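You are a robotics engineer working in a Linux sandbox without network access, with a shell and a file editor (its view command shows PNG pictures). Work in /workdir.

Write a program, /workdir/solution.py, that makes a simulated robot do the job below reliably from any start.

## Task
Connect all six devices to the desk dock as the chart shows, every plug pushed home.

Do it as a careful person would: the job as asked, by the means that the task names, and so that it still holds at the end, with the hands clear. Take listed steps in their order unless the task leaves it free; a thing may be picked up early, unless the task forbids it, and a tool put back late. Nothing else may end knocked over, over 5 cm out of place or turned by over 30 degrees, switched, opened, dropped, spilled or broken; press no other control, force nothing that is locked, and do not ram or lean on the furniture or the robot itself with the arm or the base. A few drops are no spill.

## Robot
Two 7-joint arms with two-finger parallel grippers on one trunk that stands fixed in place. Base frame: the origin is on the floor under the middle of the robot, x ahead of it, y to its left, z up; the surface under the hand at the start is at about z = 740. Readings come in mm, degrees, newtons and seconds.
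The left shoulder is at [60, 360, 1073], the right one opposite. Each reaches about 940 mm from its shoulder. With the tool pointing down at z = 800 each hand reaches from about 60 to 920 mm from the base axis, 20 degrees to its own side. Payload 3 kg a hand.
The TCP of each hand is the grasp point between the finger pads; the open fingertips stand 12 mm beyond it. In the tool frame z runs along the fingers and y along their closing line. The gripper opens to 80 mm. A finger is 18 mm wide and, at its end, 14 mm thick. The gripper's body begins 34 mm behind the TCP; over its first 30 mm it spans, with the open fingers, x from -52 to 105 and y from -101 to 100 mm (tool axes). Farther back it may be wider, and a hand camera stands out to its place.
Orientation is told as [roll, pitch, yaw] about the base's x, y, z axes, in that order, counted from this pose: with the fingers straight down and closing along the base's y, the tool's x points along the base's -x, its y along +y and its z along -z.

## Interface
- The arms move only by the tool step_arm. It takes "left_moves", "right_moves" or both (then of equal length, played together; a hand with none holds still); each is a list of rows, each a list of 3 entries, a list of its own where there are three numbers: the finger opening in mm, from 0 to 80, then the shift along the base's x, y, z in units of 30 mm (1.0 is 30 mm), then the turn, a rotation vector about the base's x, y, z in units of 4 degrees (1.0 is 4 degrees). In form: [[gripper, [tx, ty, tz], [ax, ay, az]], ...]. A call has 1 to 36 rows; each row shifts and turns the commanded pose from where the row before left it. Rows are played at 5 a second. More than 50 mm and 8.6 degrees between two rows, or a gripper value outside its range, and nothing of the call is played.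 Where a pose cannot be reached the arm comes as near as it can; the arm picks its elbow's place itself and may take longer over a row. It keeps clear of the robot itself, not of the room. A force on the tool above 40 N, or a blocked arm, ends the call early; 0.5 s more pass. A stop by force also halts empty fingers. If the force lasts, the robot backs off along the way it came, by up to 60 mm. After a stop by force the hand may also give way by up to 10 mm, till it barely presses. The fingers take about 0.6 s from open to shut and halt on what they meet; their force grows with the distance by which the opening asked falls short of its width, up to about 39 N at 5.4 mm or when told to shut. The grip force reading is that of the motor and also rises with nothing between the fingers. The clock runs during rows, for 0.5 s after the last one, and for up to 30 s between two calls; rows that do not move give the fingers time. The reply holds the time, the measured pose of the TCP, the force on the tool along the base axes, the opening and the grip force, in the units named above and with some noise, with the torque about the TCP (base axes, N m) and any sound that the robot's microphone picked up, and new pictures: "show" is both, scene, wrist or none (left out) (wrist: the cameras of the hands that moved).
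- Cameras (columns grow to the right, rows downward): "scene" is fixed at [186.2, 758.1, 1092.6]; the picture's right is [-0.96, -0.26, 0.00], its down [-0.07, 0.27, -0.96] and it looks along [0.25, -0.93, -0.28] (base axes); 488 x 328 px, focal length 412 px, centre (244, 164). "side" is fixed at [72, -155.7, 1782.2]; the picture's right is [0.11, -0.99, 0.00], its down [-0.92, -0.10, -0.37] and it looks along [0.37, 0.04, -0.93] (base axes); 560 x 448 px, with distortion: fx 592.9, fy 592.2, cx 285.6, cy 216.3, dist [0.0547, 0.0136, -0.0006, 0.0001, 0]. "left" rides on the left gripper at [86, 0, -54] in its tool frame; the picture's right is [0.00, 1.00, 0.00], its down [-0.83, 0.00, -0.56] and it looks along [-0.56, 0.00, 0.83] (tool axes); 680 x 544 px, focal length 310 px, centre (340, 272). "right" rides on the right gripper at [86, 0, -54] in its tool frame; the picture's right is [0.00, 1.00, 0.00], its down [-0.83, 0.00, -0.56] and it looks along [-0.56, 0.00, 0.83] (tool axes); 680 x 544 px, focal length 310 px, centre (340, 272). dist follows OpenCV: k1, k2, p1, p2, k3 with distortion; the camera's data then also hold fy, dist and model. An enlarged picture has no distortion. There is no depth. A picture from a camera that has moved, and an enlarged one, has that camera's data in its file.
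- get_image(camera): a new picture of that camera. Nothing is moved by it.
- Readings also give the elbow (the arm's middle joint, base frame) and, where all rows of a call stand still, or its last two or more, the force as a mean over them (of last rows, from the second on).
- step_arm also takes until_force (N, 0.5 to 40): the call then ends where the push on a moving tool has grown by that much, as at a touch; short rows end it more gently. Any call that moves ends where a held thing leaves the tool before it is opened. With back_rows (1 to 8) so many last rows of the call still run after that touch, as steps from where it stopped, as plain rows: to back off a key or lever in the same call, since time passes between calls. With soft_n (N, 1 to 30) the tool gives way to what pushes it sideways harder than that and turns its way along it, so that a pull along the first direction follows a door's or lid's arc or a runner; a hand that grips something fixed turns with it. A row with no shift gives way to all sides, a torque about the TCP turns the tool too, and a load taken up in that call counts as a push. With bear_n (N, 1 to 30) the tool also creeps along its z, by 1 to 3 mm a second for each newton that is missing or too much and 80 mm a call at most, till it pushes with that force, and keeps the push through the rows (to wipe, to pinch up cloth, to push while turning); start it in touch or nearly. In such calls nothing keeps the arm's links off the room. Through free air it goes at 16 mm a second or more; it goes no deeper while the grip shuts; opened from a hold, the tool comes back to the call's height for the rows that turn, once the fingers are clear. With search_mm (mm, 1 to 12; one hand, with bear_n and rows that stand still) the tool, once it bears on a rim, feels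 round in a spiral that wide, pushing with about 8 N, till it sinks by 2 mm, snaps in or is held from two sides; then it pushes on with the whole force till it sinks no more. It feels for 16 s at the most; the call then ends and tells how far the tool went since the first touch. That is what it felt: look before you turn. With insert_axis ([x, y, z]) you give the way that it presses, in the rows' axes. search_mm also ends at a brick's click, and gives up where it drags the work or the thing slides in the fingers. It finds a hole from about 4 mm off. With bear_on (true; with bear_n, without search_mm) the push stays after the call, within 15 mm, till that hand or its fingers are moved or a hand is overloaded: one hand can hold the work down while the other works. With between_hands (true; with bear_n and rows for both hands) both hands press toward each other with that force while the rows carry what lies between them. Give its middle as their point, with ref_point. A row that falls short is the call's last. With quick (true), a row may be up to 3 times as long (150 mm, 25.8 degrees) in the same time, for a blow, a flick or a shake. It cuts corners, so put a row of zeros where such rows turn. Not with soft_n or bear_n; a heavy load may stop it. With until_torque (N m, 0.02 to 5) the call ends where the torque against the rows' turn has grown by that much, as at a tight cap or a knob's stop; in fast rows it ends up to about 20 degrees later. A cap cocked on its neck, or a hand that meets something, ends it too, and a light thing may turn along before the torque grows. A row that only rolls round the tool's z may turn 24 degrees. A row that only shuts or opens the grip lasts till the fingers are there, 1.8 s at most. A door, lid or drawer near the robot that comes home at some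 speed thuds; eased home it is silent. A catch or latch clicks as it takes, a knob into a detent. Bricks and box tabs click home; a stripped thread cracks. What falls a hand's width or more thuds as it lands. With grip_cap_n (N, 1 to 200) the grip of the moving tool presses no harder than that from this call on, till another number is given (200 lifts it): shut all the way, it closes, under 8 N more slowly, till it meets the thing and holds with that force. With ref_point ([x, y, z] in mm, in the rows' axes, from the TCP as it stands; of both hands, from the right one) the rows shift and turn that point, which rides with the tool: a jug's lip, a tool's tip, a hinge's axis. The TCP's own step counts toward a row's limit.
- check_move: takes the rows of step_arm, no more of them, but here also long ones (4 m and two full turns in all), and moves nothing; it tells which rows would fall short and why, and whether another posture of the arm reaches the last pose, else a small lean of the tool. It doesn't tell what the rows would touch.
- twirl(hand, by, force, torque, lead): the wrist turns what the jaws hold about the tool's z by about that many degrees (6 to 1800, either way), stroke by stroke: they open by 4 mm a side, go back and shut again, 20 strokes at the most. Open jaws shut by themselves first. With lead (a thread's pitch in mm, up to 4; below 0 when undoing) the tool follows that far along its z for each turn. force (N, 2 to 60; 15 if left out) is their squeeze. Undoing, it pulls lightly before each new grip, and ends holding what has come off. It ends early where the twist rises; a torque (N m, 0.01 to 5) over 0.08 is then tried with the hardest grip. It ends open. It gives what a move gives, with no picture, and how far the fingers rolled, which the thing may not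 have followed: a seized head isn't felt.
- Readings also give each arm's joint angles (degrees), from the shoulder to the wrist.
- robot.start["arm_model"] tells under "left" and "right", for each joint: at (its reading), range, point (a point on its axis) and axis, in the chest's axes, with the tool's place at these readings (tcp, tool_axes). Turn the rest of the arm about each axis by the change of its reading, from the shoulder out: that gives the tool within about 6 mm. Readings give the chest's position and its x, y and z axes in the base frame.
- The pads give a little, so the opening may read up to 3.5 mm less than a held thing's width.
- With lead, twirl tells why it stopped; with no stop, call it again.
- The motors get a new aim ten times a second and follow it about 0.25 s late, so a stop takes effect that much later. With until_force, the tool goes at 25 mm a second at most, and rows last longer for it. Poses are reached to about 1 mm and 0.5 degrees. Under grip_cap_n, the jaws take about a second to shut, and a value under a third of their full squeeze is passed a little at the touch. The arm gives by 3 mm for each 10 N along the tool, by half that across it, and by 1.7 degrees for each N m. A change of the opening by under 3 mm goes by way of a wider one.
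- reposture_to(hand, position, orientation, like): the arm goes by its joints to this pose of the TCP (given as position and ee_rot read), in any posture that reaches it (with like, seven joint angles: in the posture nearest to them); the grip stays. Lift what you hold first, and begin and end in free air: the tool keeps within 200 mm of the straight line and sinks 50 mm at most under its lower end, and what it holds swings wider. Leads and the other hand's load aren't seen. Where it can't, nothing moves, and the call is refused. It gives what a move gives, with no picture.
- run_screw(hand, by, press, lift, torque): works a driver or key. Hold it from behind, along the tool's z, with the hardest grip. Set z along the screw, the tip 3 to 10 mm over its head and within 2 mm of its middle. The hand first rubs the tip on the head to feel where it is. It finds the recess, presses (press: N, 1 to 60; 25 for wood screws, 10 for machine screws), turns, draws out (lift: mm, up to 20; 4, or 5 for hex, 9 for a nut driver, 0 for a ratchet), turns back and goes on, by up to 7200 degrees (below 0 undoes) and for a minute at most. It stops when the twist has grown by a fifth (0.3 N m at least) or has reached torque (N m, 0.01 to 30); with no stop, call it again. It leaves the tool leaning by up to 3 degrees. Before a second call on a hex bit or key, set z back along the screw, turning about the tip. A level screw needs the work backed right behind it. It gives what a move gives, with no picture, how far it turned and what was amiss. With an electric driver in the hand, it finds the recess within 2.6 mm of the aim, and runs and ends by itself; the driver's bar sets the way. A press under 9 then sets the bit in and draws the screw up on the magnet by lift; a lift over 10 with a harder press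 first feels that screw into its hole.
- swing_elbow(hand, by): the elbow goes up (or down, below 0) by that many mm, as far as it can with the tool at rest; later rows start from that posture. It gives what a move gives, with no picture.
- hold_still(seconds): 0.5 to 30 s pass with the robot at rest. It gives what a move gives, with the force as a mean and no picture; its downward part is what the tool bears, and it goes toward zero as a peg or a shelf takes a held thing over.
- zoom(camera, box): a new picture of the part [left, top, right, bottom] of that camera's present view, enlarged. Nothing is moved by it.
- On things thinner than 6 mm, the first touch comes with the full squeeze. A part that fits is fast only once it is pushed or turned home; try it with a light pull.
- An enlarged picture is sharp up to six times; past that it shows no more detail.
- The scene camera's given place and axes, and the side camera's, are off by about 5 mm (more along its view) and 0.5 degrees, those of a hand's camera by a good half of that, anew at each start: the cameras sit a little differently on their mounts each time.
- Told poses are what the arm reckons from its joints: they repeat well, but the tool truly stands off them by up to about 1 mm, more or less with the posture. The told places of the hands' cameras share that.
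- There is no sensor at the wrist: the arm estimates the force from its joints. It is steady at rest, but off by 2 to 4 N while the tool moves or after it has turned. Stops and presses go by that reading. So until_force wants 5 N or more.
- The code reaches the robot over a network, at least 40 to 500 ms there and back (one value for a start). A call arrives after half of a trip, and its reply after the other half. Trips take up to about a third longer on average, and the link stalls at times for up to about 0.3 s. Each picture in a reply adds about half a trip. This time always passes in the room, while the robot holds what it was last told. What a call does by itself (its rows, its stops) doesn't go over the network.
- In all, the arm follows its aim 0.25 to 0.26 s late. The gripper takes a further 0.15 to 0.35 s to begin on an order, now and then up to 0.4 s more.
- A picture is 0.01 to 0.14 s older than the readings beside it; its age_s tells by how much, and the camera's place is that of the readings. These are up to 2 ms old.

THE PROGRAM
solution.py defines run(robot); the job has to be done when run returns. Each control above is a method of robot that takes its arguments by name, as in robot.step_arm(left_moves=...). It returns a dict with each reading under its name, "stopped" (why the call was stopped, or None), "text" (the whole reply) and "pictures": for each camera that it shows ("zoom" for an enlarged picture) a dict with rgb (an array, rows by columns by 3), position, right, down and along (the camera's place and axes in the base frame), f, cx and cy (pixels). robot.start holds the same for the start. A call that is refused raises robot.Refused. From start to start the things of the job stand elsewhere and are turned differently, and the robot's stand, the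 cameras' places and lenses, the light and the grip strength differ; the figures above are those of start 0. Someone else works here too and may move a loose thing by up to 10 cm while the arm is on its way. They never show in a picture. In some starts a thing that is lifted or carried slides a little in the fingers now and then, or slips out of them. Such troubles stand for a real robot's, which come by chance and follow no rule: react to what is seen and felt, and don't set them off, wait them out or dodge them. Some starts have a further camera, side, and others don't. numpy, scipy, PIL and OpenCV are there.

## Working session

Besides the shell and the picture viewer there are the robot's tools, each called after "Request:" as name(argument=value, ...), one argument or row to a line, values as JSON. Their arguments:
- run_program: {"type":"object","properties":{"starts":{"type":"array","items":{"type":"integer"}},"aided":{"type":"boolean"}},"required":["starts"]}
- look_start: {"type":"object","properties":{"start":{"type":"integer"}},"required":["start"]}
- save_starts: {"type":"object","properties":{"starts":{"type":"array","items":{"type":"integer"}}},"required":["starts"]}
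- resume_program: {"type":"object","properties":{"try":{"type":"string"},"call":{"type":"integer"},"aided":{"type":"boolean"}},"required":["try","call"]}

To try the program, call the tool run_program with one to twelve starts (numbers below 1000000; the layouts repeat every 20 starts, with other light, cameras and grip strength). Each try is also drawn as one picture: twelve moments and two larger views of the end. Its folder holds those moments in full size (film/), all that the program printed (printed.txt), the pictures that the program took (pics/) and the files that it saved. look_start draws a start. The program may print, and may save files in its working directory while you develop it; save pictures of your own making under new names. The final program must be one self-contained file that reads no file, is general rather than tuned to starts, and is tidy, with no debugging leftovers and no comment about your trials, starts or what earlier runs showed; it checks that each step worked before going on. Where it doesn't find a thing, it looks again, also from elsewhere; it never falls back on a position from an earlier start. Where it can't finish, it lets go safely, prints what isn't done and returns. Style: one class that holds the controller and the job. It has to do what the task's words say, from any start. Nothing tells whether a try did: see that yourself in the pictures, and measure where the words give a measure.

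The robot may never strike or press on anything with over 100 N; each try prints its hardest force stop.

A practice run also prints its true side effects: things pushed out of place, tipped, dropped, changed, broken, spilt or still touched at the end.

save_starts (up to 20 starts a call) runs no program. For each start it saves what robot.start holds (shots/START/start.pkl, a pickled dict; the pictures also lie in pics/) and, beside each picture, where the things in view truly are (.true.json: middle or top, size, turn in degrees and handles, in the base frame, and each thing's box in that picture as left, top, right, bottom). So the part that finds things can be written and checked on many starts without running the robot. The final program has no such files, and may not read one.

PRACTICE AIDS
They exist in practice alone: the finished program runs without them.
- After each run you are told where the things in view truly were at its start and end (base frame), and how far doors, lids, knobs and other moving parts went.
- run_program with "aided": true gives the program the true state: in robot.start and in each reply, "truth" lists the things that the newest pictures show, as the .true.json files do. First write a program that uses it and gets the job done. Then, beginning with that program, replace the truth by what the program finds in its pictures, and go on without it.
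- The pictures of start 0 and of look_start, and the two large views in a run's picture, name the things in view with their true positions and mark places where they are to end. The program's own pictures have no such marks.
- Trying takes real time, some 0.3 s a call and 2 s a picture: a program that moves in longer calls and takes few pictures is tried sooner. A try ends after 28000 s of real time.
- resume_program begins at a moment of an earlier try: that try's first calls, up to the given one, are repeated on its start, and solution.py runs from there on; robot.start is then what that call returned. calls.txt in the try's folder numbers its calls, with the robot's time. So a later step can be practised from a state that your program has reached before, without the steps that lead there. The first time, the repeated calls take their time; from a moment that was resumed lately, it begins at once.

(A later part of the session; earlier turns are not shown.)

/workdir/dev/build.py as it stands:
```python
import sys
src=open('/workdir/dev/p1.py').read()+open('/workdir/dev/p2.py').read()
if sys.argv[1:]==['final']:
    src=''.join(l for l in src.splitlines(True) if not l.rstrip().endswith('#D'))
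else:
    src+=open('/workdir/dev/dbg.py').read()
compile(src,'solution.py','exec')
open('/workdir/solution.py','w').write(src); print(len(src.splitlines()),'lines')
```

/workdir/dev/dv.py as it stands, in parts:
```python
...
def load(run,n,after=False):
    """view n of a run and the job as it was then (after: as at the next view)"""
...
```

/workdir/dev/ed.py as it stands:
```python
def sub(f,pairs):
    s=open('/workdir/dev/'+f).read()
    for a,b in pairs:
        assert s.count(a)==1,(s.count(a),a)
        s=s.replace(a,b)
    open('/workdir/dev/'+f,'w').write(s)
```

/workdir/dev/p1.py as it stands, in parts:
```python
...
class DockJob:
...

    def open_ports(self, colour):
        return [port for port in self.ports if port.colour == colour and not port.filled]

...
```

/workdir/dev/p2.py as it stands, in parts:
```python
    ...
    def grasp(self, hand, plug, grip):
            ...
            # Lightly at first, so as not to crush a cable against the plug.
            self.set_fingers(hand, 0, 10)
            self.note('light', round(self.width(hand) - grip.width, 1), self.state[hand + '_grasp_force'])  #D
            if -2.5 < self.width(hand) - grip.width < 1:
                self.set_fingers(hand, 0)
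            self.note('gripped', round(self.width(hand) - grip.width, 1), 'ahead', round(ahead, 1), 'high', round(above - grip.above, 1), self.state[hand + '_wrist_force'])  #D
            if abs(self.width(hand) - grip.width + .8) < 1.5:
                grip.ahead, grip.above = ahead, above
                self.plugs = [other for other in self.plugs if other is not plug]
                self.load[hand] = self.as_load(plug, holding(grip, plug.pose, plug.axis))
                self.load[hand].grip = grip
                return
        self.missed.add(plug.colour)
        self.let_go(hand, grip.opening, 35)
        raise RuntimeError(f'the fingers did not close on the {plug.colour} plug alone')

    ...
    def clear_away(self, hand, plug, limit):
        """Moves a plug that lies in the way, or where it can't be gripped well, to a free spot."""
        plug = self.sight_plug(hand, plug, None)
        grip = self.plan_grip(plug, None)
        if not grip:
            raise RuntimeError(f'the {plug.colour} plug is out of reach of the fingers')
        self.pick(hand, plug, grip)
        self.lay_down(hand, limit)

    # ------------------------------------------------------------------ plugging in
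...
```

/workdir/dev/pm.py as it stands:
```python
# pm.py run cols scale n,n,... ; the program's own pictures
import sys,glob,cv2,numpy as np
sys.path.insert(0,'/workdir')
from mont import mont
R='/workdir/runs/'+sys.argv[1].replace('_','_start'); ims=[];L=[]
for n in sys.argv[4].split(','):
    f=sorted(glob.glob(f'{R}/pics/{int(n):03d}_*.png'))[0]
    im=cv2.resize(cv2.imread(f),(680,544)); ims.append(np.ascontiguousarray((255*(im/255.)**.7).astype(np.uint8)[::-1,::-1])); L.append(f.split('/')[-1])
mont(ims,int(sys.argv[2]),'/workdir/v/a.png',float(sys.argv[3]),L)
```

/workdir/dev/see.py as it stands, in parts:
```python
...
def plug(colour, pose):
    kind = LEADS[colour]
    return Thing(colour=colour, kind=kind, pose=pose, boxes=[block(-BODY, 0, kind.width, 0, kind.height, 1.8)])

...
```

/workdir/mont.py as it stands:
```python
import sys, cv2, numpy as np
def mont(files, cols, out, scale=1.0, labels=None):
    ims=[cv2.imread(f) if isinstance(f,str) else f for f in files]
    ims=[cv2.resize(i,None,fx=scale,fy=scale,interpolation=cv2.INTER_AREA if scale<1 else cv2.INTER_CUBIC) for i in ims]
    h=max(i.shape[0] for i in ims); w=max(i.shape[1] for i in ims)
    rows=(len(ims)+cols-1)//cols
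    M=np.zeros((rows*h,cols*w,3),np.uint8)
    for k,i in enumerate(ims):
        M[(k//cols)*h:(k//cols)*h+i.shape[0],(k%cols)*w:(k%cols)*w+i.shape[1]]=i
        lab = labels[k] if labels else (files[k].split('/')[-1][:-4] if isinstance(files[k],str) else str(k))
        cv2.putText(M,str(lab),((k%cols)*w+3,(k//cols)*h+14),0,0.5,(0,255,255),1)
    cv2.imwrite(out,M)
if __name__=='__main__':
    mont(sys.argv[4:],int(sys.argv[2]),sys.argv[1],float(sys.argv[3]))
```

View /workdir/v/b.png

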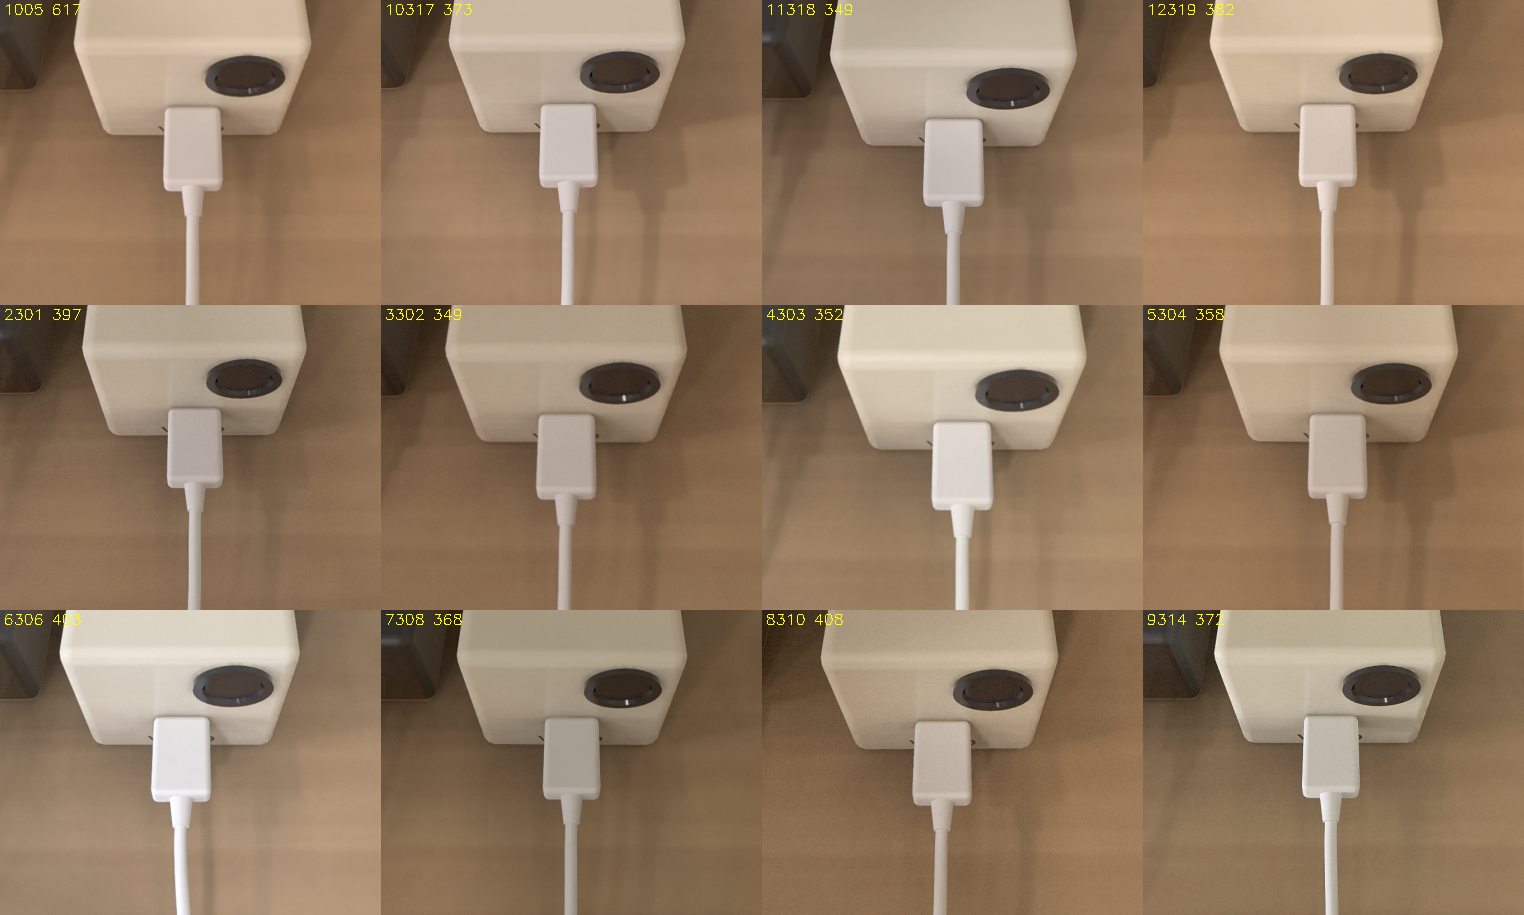

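View /workdir/v/a.png

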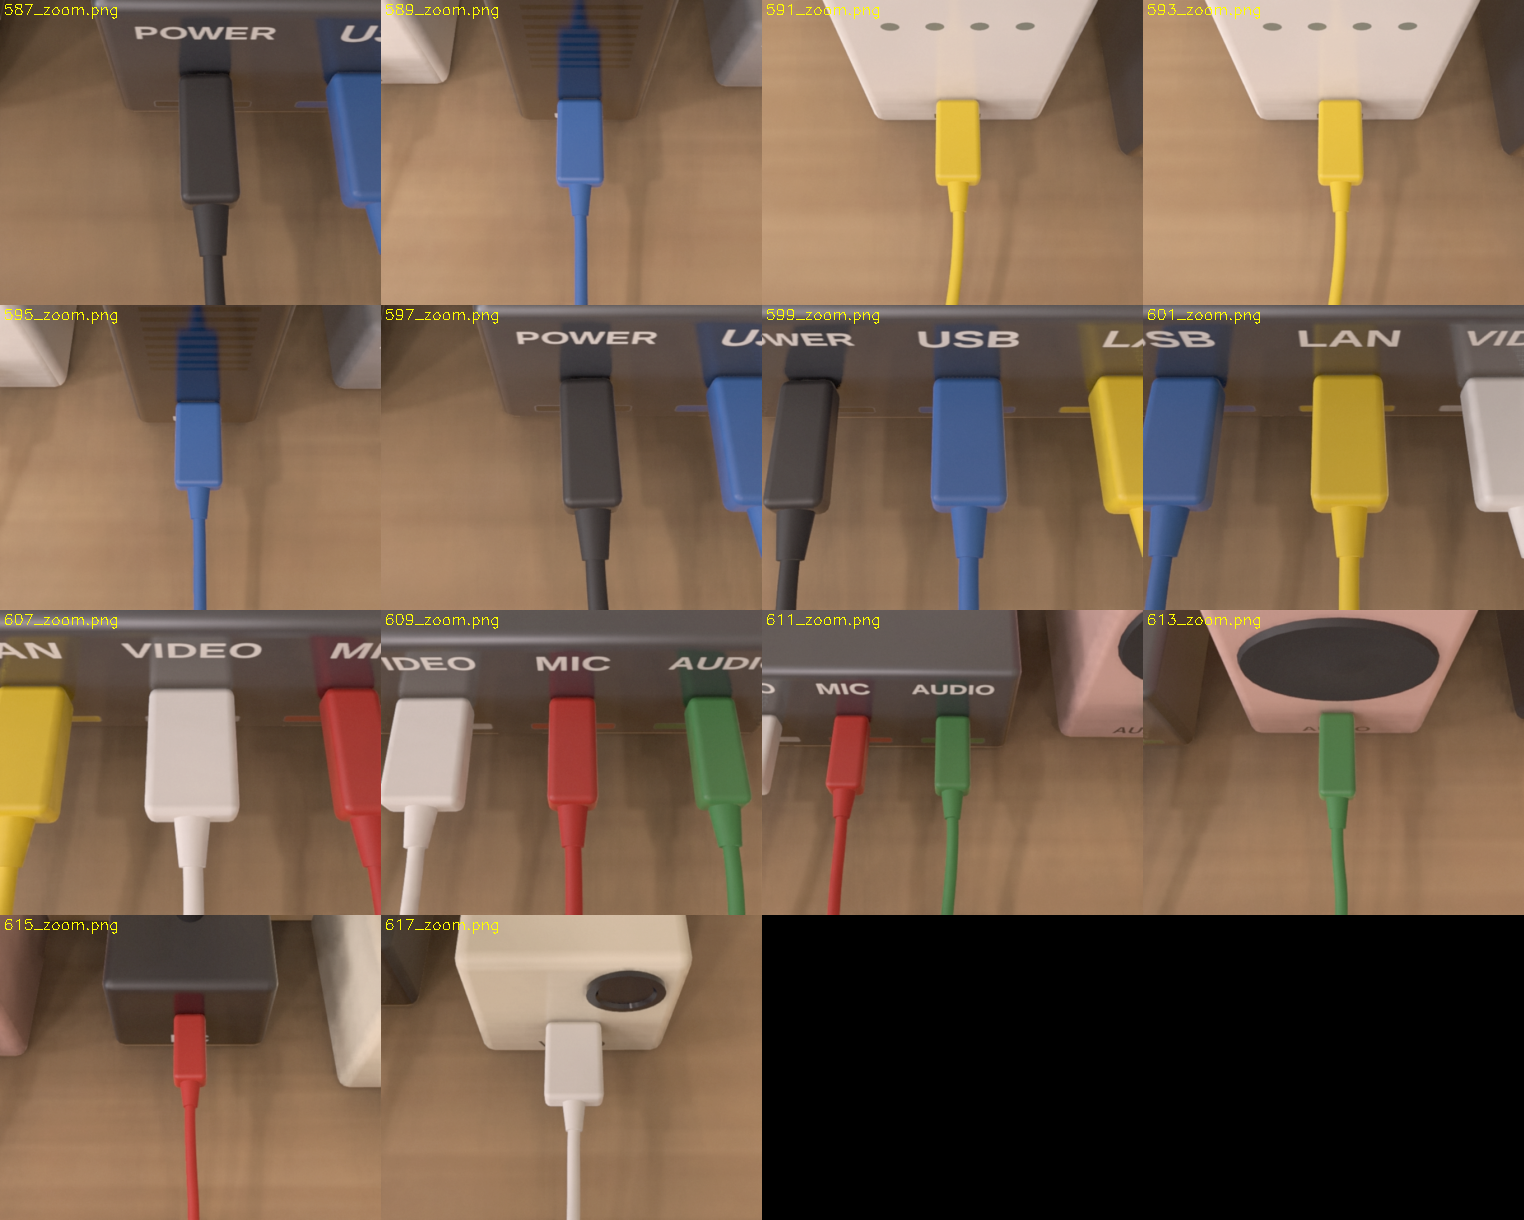

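```bash
cd /workdir; R=runs/042_start1005; ls $R/pics/*.png | xargs -n1 basename | tr '\n' ' '; echo; grep -E "get_image|zoom" $R/calls.txt | awk '{printf "%s:%s:%s ", $1,$2,substr($4,1,1)}'; echo; for s in 6306:262 10317:206; do R=runs/042_start${s%:*}; echo $R; awk -v t=${s#*:} '$2>t-30 && $2<t+20' $R/calls.txt | tr '\n' ';'; echo; ls $R/pics/*.png | xargs -n1 basename | tr '\n' ' '; echo;  grep -E "get_image|zoom" $R/calls.txt | awk '{printf "%s:%s:%s ", $1,$2,substr($4,1,1)}'; echo; done
```

```text
000_left.png 000_right.png 000_scene.png 000_side.png 002_left.png 003_right.png 005_left.png 007_right.png 009_left.png 010_right.png 016_left.png 023_left.png 026_left.png 032_left.png 035_left.png 044_left.png 046_left.png 053_right.png 056_right.png 072_right.png 084_right.png 091_right.png 093_right.png 103_right.png 105_right.png 113_right.png 115_right.png 124_zoom.png 128_zoom.png 137_zoom.png 139_right.png 141_right.png 149_zoom.png 157_right.png 167_zoom.png 177_zoom.png 183_left.png 185_left.png 187_left.png 189_left.png 191_left.png 194_left.png 199_right.png 202_right.png 209_zoom.png 217_right.png 224_zoom.png 228_zoom.png 236_zoom.png 239_right.png 250_zoom.png 260_zoom.png 262_right.png 264_right.png 275_right.png 277_right.png 279_right.png 282_right.png 284_right.png 286_right.png 288_right.png 290_right.png 292_right.png 295_right.png 297_right.png 302_left.png 311_zoom.png 314_zoom.png 323_zoom.png 325_left.png 334_zoom.png 337_zoom.png 348_zoom.png 350_left.png 359_zoom.png 367_zoom.png 369_left.png 376_zoom.png 379_zoom.png 391_zoom.png 393_left.png 402_zoom.png 410_zoom.png 415_right.png 426_zoom.png 429_zoom.png 440_right.png 453_zoom.png 455_right.png 462_zoom.png 465_zoom.png 473_zoom.png 476_zoom.png 478_zoom.png 480_zoom.png 482_zoom.png 484_zoom.png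 486_right.png 491_left.png 496_right.png 498_zoom.png 504_zoom.png 506_zoom.png 508_zoom.png 510_zoom.png 512_zoom.png 517_right.png 519_right.png 527_zoom.png 530_zoom.png 538_zoom.png 540_zoom.png 542_zoom.png 544_zoom.png 546_zoom.png 548_right.png 559_zoom.png 561_zoom.png 563_zoom.png 569_zoom.png 571_zoom.png 573_left.png 585_zoom.png 587_zoom.png 589_zoom.png 591_zoom.png 593_zoom.png 595_zoom.png 597_zoom.png 599_zoom.png 601_zoom.png 607_zoom.png 609_zoom.png 611_zoom.png 613_zoom.png 615_zoom.png 617_zoom.png 
2:2.1:g 3:2.6:g 5:5.1:g 6:5.5:g 8:8.8:g 9:9.1:g 13:42.3:g 19:51.8:g 21:54.8:g 26:65.1:g 28:67.1:g 35:80.2:g 37:82.7:g 42:94.2:g 44:102.1:g 57:128.9:g 66:151.9:g 72:167.2:g 74:169.1:g 82:185.0:g 84:187.0:g 91:200.7:g 93:203.1:g 101:215.6:z 104:218.7:z 112:231.7:z 114:234.9:g 116:240.0:g 123:251.0:z 130:263.5:g 139:279.3:z 148:295.9:z 153:308.1:g 155:310.6:g 157:313.2:g 159:315.6:g 161:318.3:g 163:320.9:g 168:334.0:g 170:337.8:g 177:349.7:z 184:362.1:g 191:375.0:z 194:378.3:z 202:391.4:z 204:395.7:g 215:414.2:z 224:429.1:z 226:432.3:g 228:435.9:g 238:455.1:g 240:457.9:g 242:461.6:g 244:467.3:g 246:470.7:g 248:475.6:g 250:481.4:g 252:485.0:g 254:490.5:g 256:493.9:g 258:498.7:g 263:512.1:g 271:525.1:z 274:527.8:z 283:542.5:z 285:545.7:g 293:561.5:z 296:565.7:z 306:581.7:z 308:585.0:g 317:600.4:z 324:614.3:z 326:617.5:g 333:630.6:z 336:633.7:z 347:651.4:z 349:656.9:g 358:672.7:z 365:686.7:z 370:698.0:g 380:715.4:z 383:718.7:z 394:735.2:g 406:756.2:z 408:761.8:g 415:774.4:z 418:777.9:z 426:792.0:z 428:793.7:z 430:795.8:z 432:798.8:z 434:800.7:z 436:802.7:z 438:804.7:g 443:816.1:g 448:827.1:g 450:829.0:z 455:841.1:z 457:842.7:z 459:844.4:z 461:847.0:z 463:849.1:z 468:858.5:g 470:863.5:g 478:878.3:z 481:881.2:z 488:892.5:z 490:897.3:z 492:899.4:z 494:902.5:z 496:904.5:z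 498:906.3:g 509:924.5:z 511:926.4:z 513:928.0:z 518:940.1:z 520:941.8:z 522:943.9:g 534:963.2:z 536:964.9:z 538:967.4:z 540:969.7:z 542:971.4:z 544:973.5:z 546:976.0:z 548:977.8:z 550:979.5:z 555:991.4:z 557:993.1:z 559:995.0:z 561:996.9:z 563:1000.0:z 565:1002.1:z 
runs/042_start6306
108 232.3 s zoom;109 234.7 s step_arm;110 238.1 s step_arm;111 239.5 s step_arm;112 241.9 s step_arm;113 244.1 s step_arm;114 246.2 s step_arm;115 246.6 s zoom;116 250.7 s step_arm;117 251.2 s get_image;118 255.5 s step_arm;119 256.0 s get_image;120 259.1 s step_arm;121 260.5 s step_arm;122 261.7 s step_arm;123 263.1 s step_arm;124 265.1 s step_arm;125 271.0 s reposture_to;126 273.9 s reposture_to;127 276.7 s step_arm;128 277.1 s get_image;129 281.4 s step_arm;
000_left.png 000_right.png 000_scene.png 000_side.png 002_left.png 003_right.png 006_left.png 007_right.png 009_left.png 010_right.png 017_left.png 027_left.png 030_left.png 032_left.png 044_left.png 047_left.png 053_left.png 056_left.png 065_left.png 067_left.png 076_left.png 082_right.png 089_right.png 091_right.png 100_right.png 103_right.png 109_right.png 111_right.png 113_right.png 119_right.png 121_right.png 130_zoom.png 134_zoom.png 142_zoom.png 144_right.png 146_right.png 157_left.png 165_zoom.png 168_zoom.png 178_zoom.png 180_left.png 188_zoom.png 191_zoom.png 199_zoom.png 201_left.png 211_zoom.png 219_zoom.png 221_left.png 229_zoom.png 232_zoom.png 240_zoom.png 242_left.png 252_zoom.png 260_zoom.png 266_right.png 268_right.png 275_zoom.png 283_right.png 294_zoom.png 302_zoom.png 304_right.png 307_right.png 314_zoom.png 321_right.png 329_zoom.png 332_zoom.png 339_zoom.png 342_right.png 351_zoom.png 360_zoom.png 362_right.png 370_zoom.png 373_zoom.png 381_zoom.png 383_right.png 390_zoom.png 393_zoom.png 401_zoom.png 403_zoom.png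 405_zoom.png 407_zoom.png 409_zoom.png 411_zoom.png 413_zoom.png 418_zoom.png 420_zoom.png 422_zoom.png 425_zoom.png 427_zoom.png 
2:2.7:g 3:3.6:g 5:6.6:g 6:7.3:g 8:11.0:g 9:11.7:g 13:44.4:g 21:59.7:g 23:64.0:g 25:67.2:g 34:90.1:g 36:93.1:g 41:103.7:g 43:106.3:g 50:121.6:g 52:124.2:g 59:139.6:g 64:150.3:g 70:162.1:g 72:164.6:g 79:180.7:g 81:183.3:g 86:195.2:g 88:197.6:g 90:200.2:g 95:210.4:g 97:213.7:g 105:228.4:z 108:232.3:z 115:246.6:z 117:251.2:g 119:256.0:g 128:277.1:g 135:291.9:z 138:295.7:z 147:312.8:z 149:317.1:g 156:331.5:z 159:335.4:z 166:349.8:z 168:354.1:g 177:371.7:z 184:387.4:z 186:391.8:g 193:405.5:z 196:409.2:z 203:424.0:z 205:429.4:g 214:446.9:z 222:464.1:z 227:476.1:g 229:479.7:g 236:493.2:z 243:507.8:g 253:527.3:z 261:544.1:z 263:547.6:g 265:551.5:g 272:565.2:z 279:577.7:g 286:592.3:z 289:596.5:z 296:610.0:z 298:615.1:g 307:632.7:z 315:648.9:z 317:652.7:g 325:668.3:z 328:672.1:z 335:686.3:z 337:692.5:g 344:706.1:z 347:709.8:z 354:724.5:z 356:726.8:z 358:729.4:z 360:733.0:z 362:735.7:z 364:738.2:z 366:740.4:z 371:752.9:z 373:755.1:z 375:757.4:z 377:761.7:z 379:764.5:z 
runs/042_start10317
94 176.6 s step_arm;95 178.5 s step_arm;96 180.4 s step_arm;97 181.7 s step_arm;98 181.9 s zoom;99 185.2 s step_arm;100 185.4 s get_image;101 188.6 s step_arm;102 188.8 s get_image;103 191.2 s step_arm;104 192.0 s step_arm;105 193.3 s step_arm;106 194.2 s step_arm;107 196.2 s step_arm;108 198.4 s step_arm;109 200.2 s step_arm;110 202.0 s step_arm;111 202.2 s zoom;112 204.3 s step_arm;113 205.4 s step_arm;114 206.3 s step_arm;115 207.2 s step_arm;116 208.1 s step_arm;117 209.0 s step_arm;118 211.7 s step_arm;119 213.2 s step_arm;120 215.1 s step_arm;121 216.0 s step_arm;122 218.7 s step_arm;123 224.3 s reposture_to;
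000_left.png 000_right.png 000_scene.png 000_side.png 002_left.png 003_right.png 005_left.png 006_right.png 009_left.png 010_right.png 016_left.png 023_left.png 026_left.png 035_left.png 044_left.png 053_left.png 055_left.png 064_left.png 066_left.png 073_right.png 079_right.png 081_right.png 090_right.png 092_right.png 098_right.png 100_right.png 108_zoom.png 112_zoom.png 120_zoom.png 122_right.png 125_right.png 135_zoom.png 152_left.png 160_zoom.png 163_zoom.png 172_zoom.png 174_left.png 182_zoom.png 185_zoom.png 193_zoom.png 195_left.png 205_zoom.png 215_zoom.png 217_left.png 225_zoom.png 228_zoom.png 238_zoom.png 240_left.png 250_zoom.png 258_zoom.png 264_right.png 266_right.png 276_zoom.png 284_zoom.png 287_right.png 296_zoom.png 299_zoom.png 309_zoom.png 311_right.png 321_zoom.png 328_zoom.png 330_right.png 340_zoom.png 343_zoom.png 350_zoom.png 352_right.png 360_zoom.png 363_zoom.png 371_zoom.png 373_zoom.png 375_zoom.png 378_zoom.png 380_zoom.png 382_zoom.png 384_zoom.png 389_zoom.png 391_zoom.png 393_zoom.png 395_zoom.png 397_zoom.png 
2:2.1:g 3:2.5:g 5:4.8:g 6:5.1:g 8:8.0:g 9:8.3:g 13:40.6:g 19:50.5:g 21:53.4:g 28:66.1:g 35:78.7:g 42:91.7:g 44:93.6:g 51:107.3:g 53:109.7:g 58:119.5:g 63:129.5:g 65:131.7:g 72:144.5:g 74:146.4:g 79:154.5:g 81:157.1:g 88:167.8:z 91:170.7:z 98:181.9:z 100:185.4:g 102:188.8:g 111:202.2:z 126:229.6:g 133:240.2:z 136:242.7:z 144:255.7:z 146:258.6:g 153:271.6:z 156:274.1:z 163:286.4:z 165:290.9:g 174:305.1:z 183:320.5:z 185:323.6:g 192:335.6:z 195:338.1:z 204:352.6:z 206:357.5:g 215:372.1:z 223:386.8:z 228:396.1:g 230:401.8:g 239:417.7:z 247:432.4:z 249:436.2:g 258:450.4:z 261:453.1:z 270:467.4:z 272:472.2:g 281:486.5:z 288:499.1:z 290:502.5:g 299:516.6:z 302:519.3:z 309:531.3:z 311:536.7:g 318:548.0:z 321:550.5:z 329:563.5:z 331:565.1:z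 333:567.1:z 335:570.0:z 337:572.0:z 339:573.7:z 341:575.3:z 346:586.4:z 348:587.9:z 350:589.5:z 352:592.1:z 354:594.1:z 
```

```bash
cd /workdir; python dev/pm.py 042_1005 5 .45 157,177,183,185,194,199,202,217,262,264,275,277,279,282,284,286,288,290,292,297; cp v/a.png v/b.png; python dev/pm.py 042_1005 5 .45 415,426,429,440,455,473,484,486,491,496,498,504,517,519,527,530,546,548,559,573
```

```text
(no output)
```

View /workdir/v/b.png

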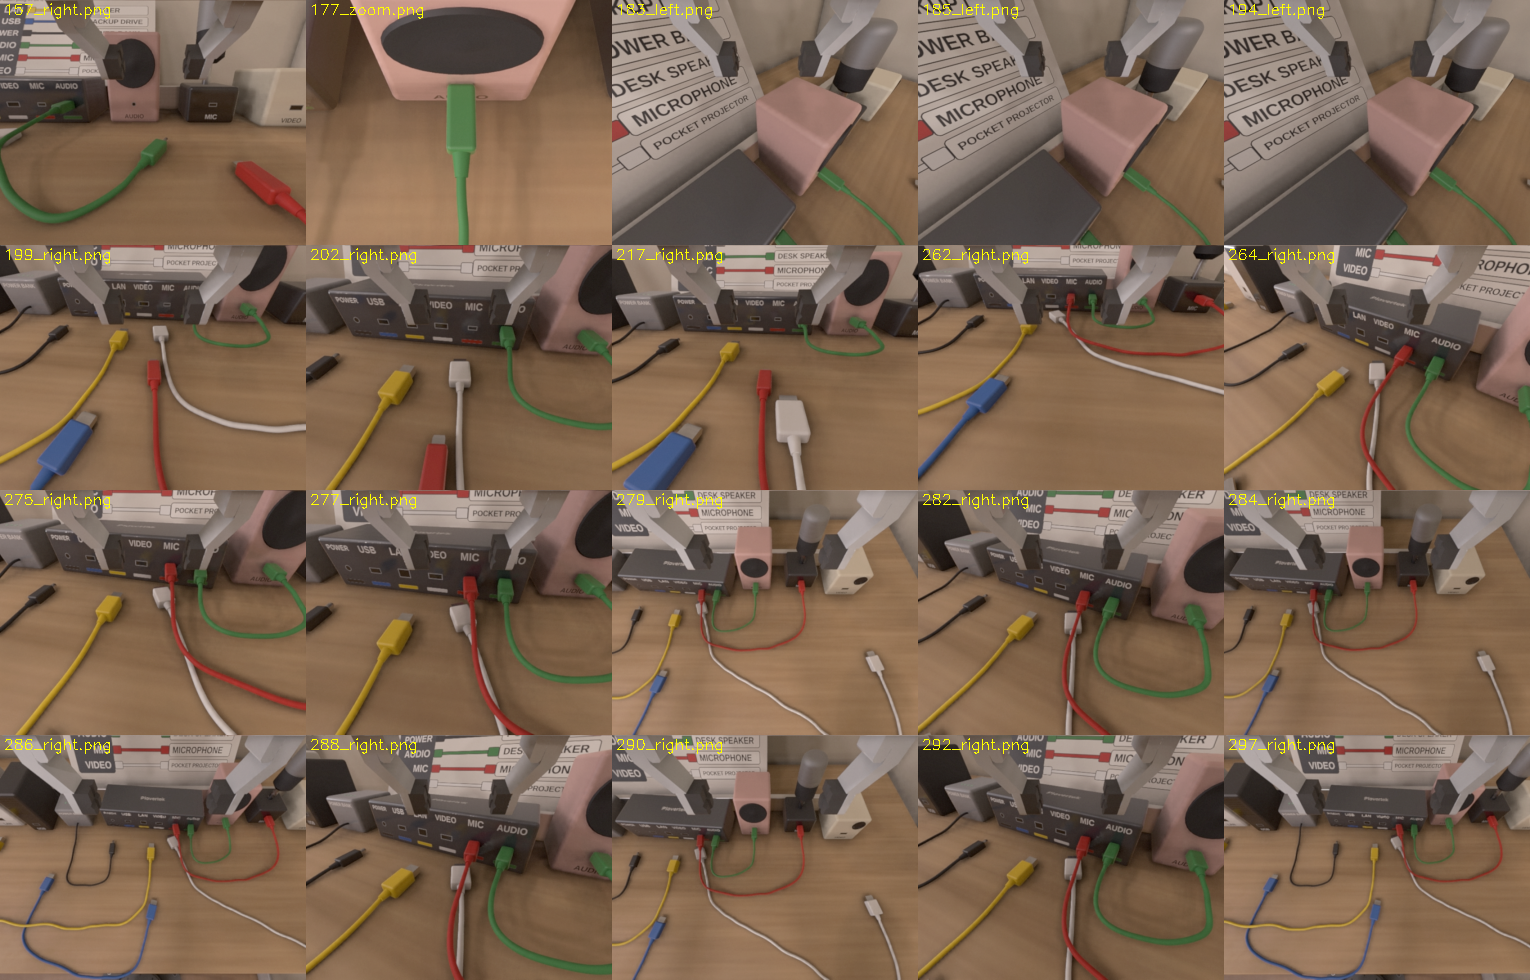

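View /workdir/v/a.png

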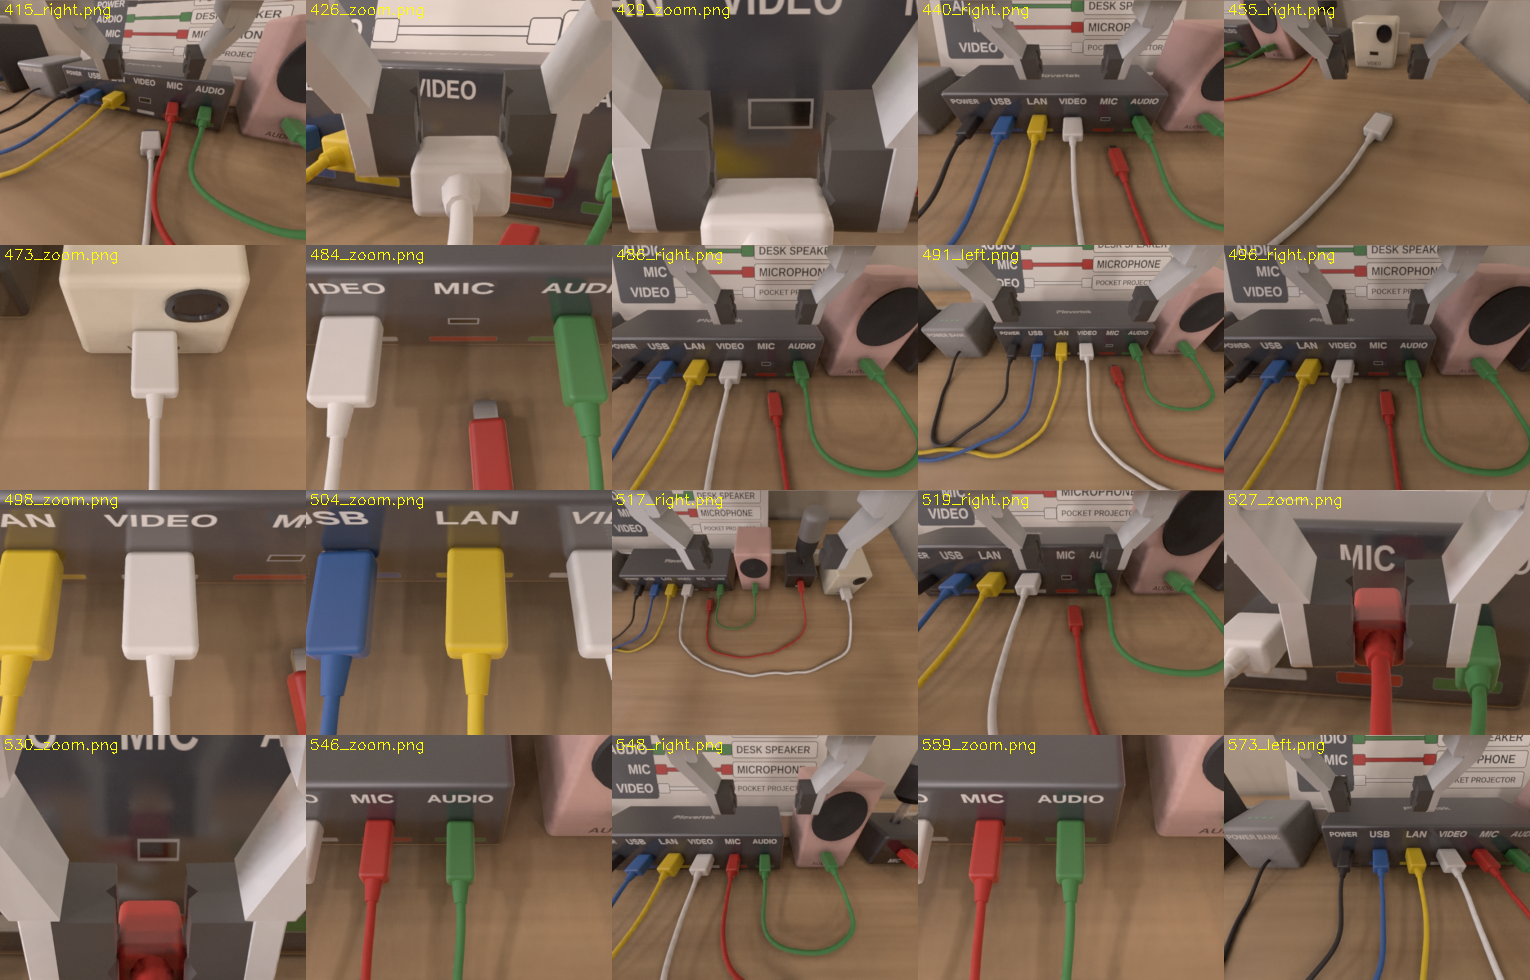

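```bash
cd /workdir; cmp solution.py dev/final_041.py && echo same; cat > solution.py <<'E'
def run(robot):
    s = robot.start
    print(s['text'])
    print([(j['range']) for j in robot.start.get('arm_model', {}).get('right', {}).get('joints', [])])
E
python - <<'E'
import pickle,glob
s=pickle.load(open(sorted(glob.glob('/workdir/shots/*/start.pkl'))[0],'rb'))
print(s['arm_model']['right'])
E
```

```text
same
{'at': [-3.99, -4.79, 0.73, 123.75, 0.06, 61.05, -3.3], 'range': [[-164.0, 164.0], [-99.0, 99.0], [-164.0, 164.0], [6.0, 174.0], [-164.0, 164.0], [-33.0, 179.0], [-209.0, 119.0]], 'point': [[60.0, -360.0, 0.0], [60.0, -360.0, 0.0], [33.7, -358.2, 314.9], [115.7, -362.8, 321.8], [491.1, -384.4, 208.1], [491.1, -384.4, 208.1], [578.9, -389.5, 101.1]], 'axis': [[0.0, 0.0, 1.0], [0.0696, 0.9976, 0.0], [-0.0834, 0.0058, 0.9965], [0.057, 0.9984, -0.0011], [0.8735, -0.0504, -0.4841], [0.0576, 0.9983, -0.0001], [-0.0001, -0.0001, -1.0]], 'slides': [False, False, False, False, False, False, False], 'tcp': [578.9, -389.5, 1.1], 'tool_axes': [[-1.0, 0.0, 0.0001], [0.0, 1.0, -0.0001], [-0.0001, -0.0001, -1.0]]}
```

Request:
resume_program(
  try="042_start10317",
  call=114,
)

```text
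start 10317: the program ran to its end; ended at 206 s after 0 calls; force stops 0; side effects: dk speaker lead b is still touched; picture: runs/043_start10317/film.png
truly, at the start (base frame, mm): yellow lead middle [351.0, 148.0, 742.0]; yellow plug middle [482.0, -33.0, 747.0], turned -88.0 degrees; yellow plug middle [470.0, 338.0, 747.0], turned -88.0 degrees; blue lead middle [392.0, 108.0, 742.0]; blue plug middle [498.0, 3.0, 745.0], turned -84.0 degrees; blue plug middle [474.0, 233.0, 745.0], turned -84.0 degrees; black lead middle [448.0, 104.0, 744.0]; black plug middle [483.0, 42.0, 745.0], turned -91.0 degrees; green lead middle [372.0, -199.0, 745.0]; green plug middle [448.0, -168.0, 746.0], turned -103.0 degrees; green plug middle [425.0, -260.0, 746.0], turned -104.0 degrees; red lead middle [421.0, -243.0, 742.0]; red plug middle [505.0, -121.0, 745.0], turned -86.0 degrees; red plug middle [523.0, -351.0, 745.0], turned -86.0 degrees; white lead middle [360.0, -274.0, 742.0]; white plug middle [483.0, -87.0, 745.0], turned -90.0 degrees
truly, at the end (base frame, mm): yellow lead middle [351.0, 148.0, 742.0]; yellow plug middle [482.0, -33.0, 747.0], turned -88.0 degrees; yellow plug middle [470.0, 338.0, 747.0], turned -88.0 degrees; blue lead middle [392.0, 108.0, 742.0]; blue plug middle [498.0, 3.0, 745.0], turned -84.0 degrees; blue plug middle [474.0, 233.0, 745.0], turned -84.0 degrees; black lead middle [448.0, 104.0, 744.0]; black plug middle [483.0, 42.0, 745.0], turned -91.0 degrees; green lead middle [448.0, -188.0, 770.0]; green plug middle [545.0, -147.0, 768.0], turned -90.0 degrees; green plug middle [466.0, -258.0, 782.0], turned -103.0 degrees; red lead middle [421.0, -243.0, 742.0]; red plug middle [505.0, -121.0,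 745.0], turned -86.0 degrees; red plug middle [523.0, -351.0, 745.0], turned -86.0 degrees; white lead middle [360.0, -274.0, 742.0]; white plug middle [483.0, -87.0, 745.0], turned -90.0 degrees
time: 206.3
left_position: [380.1, 409.8, 1150.0]
left_ee_rot: [0.1, 0.2, 0.1]
left_wrist_force: [2.0, 0.3, 0.8]
left_wrist_torque: [0.04, 0.39, 0.09]
left_gripper_width: 79.9
left_grasp_force: 0.1
left_joint angles: [-2.8, -43.4, -4.6, 145.7, -3.3, 77.8, -5.3]
left_elbow: [-97.2, 358.9, 1358.7]
right_position: [461.1, -256.4, 791.8]
right_ee_rot: [-1.4, -16.1, -12.2]
right_wrist_force: [2.5, 2.2, -1.7]
right_wrist_torque: [-0.24, 0.13, -0.05]
right_gripper_width: 11.6
right_grasp_force: 30.3
right_joint angles: [-141.4, -27.3, 164.8, 129.4, 161.9, -12.8, -124.7]
right_elbow: [242.0, -242.0, 1316.8]
right hand out of reach, approached as far as the arm can: row 1 (row 1: joint 3, 5 at its end (1 is at the shoulder); short by 3.0 mm and 3.0 degrees)
right joints allow a turn about the tool's z of: [240.0, -80.0]
chest position: [-0.2, -0.1, 1072.8]
chest axes: [[1.0, 0.0, 0.0], [0.0, 1.0, 0.0], [0.0, 0.0, 1.0]]
[]
```

Request:
resume_program(
  try="042_start6306",
  call=122,
)

```text
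start 6306: the program ran to its end; ended at 262 s after 0 calls; force stops 1, the hardest at 40 N; side effects: none; picture: runs/044_start6306/film.png
truly, at the start (base frame, mm): yellow lead middle [350.0, 183.0, 742.0]; yellow plug middle [480.0, 0.0, 747.0], turned -89.0 degrees; yellow plug middle [472.0, 371.0, 747.0], turned -89.0 degrees; blue lead middle [373.0, 135.0, 742.0]; blue plug middle [498.0, 52.0, 745.0], turned -73.0 degrees; blue plug middle [429.0, 273.0, 745.0], turned -73.0 degrees; black lead middle [421.0, 157.0, 744.0]; black plug middle [457.0, 97.0, 745.0], turned -89.0 degrees; green lead middle [373.0, -149.0, 743.0]; green plug middle [449.0, -123.0, 745.0], turned -106.0 degrees; green plug middle [425.0, -211.0, 745.0], turned -106.0 degrees; red lead middle [342.0, -200.0, 743.0]; red plug middle [422.0, -85.0, 746.0], turned -90.0 degrees; red plug middle [449.0, -308.0, 745.0], turned -89.0 degrees; white lead middle [357.0, -219.0, 743.0]; white plug middle [499.0, -45.0, 745.0], turned -95.0 degrees
truly, at the end (base frame, mm): yellow lead middle [350.0, 183.0, 742.0]; yellow plug middle [480.0, 0.0, 747.0], turned -89.0 degrees; yellow plug middle [472.0, 371.0, 747.0], turned -89.0 degrees; blue lead middle [373.0, 135.0, 742.0]; blue plug middle [498.0, 52.0, 745.0], turned -73.0 degrees; blue plug middle [429.0, 273.0, 745.0], turned -73.0 degrees; black lead middle [432.0, 159.0, 744.0]; black plug middle [457.0, 97.0, 745.0], turned -89.0 degrees; green lead middle [445.0, -126.0, 753.0]; green plug middle [546.0, -99.0, 768.0], turned -90.0 degrees; green plug middle [437.0, -217.0, 745.0], turned -151.0 degrees; red lead middle [342.0, -200.0, 743.0]; red plug middle [422.0, -85.0, 746.0], turned -90.0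 degrees; red plug middle [449.0, -308.0, 745.0], turned -89.0 degrees; white lead middle [357.0, -219.0, 743.0]; white plug middle [499.0, -45.0, 745.0], turned -95.0 degrees
time: 261.7
left_position: [379.9, 410.2, 1149.9]
left_ee_rot: [0.0, -0.1, -0.1]
left_wrist_force: [0.3, 1.5, 0.6]
left_wrist_torque: [0.05, -0.01, -0.2]
left_gripper_width: 80.0
left_grasp_force: 0.1
left_joint angles: [-2.7, -43.6, -4.8, 145.8, -3.4, 77.6, -5.6]
left_elbow: [-97.9, 360.0, 1359.1]
right_position: [433.6, -214.7, 783.3]
right_ee_rot: [1.1, -15.8, -59.7]
right_wrist_force: [1.2, 1.5, 3.0]
right_wrist_torque: [-0.13, -0.28, -0.15]
right_gripper_width: 25.6
right_grasp_force: 0.1
right_joint angles: [-131.4, -34.6, 163.1, 122.3, 164.8, -25.2, -72.1]
right_elbow: [240.0, -191.9, 1288.0]
right hand out of reach, approached as far as the arm can: row 1 (row 1: joint 3, 5 at its end (1 is at the shoulder); short by 7.0 mm and 4.0 degrees)
right joints allow a turn about the tool's z of: [180.0, -140.0]
chest position: [0.0, 0.2, 1073.2]
chest axes: [[1.0, 0.0, 0.0001], [0.0, 1.0, -0.0002], [-0.0001, 0.0002, 1.0]]
stops so far: 1, the hardest at 40 N
[]
```

```bash
cd /workdir; cp dev/final_041.py solution.py
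```

```text
(no output)
```

```bash
cd /workdir/dev; python - <<'E'
from ed import sub
sub('p1.py',[("""    def open_ports(self, colour):
""","""    def forget(self, plug):
        self.plugs = [other for other in self.plugs if other is not plug]

    def open_ports(self, colour):
""")])
sub('p2.py',[("""                self.plugs = [other for other in self.plugs if other is not plug]
""","""                self.forget(plug)
"""),("""        if not grip:
            raise RuntimeError(f'the {plug.colour} plug is out of reach of the fingers')
""","""        if not grip:
            # It may be no plug at all, so it is searched for afresh.
            self.forget(plug)
            raise RuntimeError(f'the {plug.colour} plug is out of reach of the fingers')
""")])
E
cd ..; python dev/build.py final; diff solution.py dev/final_041.py; awk 'length>120' solution.py; cp solution.py dev/final_045.py
```

```text
1458 lines
612,614d611
<     def forget(self, plug):
<         self.plugs = [other for other in self.plugs if other is not plug]
< 
1174c1171
<                 self.forget(plug)
---
>                 self.plugs = [other for other in self.plugs if other is not plug]
1244,1245d1240
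<             # It may be no plug at all, so it is searched for afresh.
<             self.forget(plug)
```

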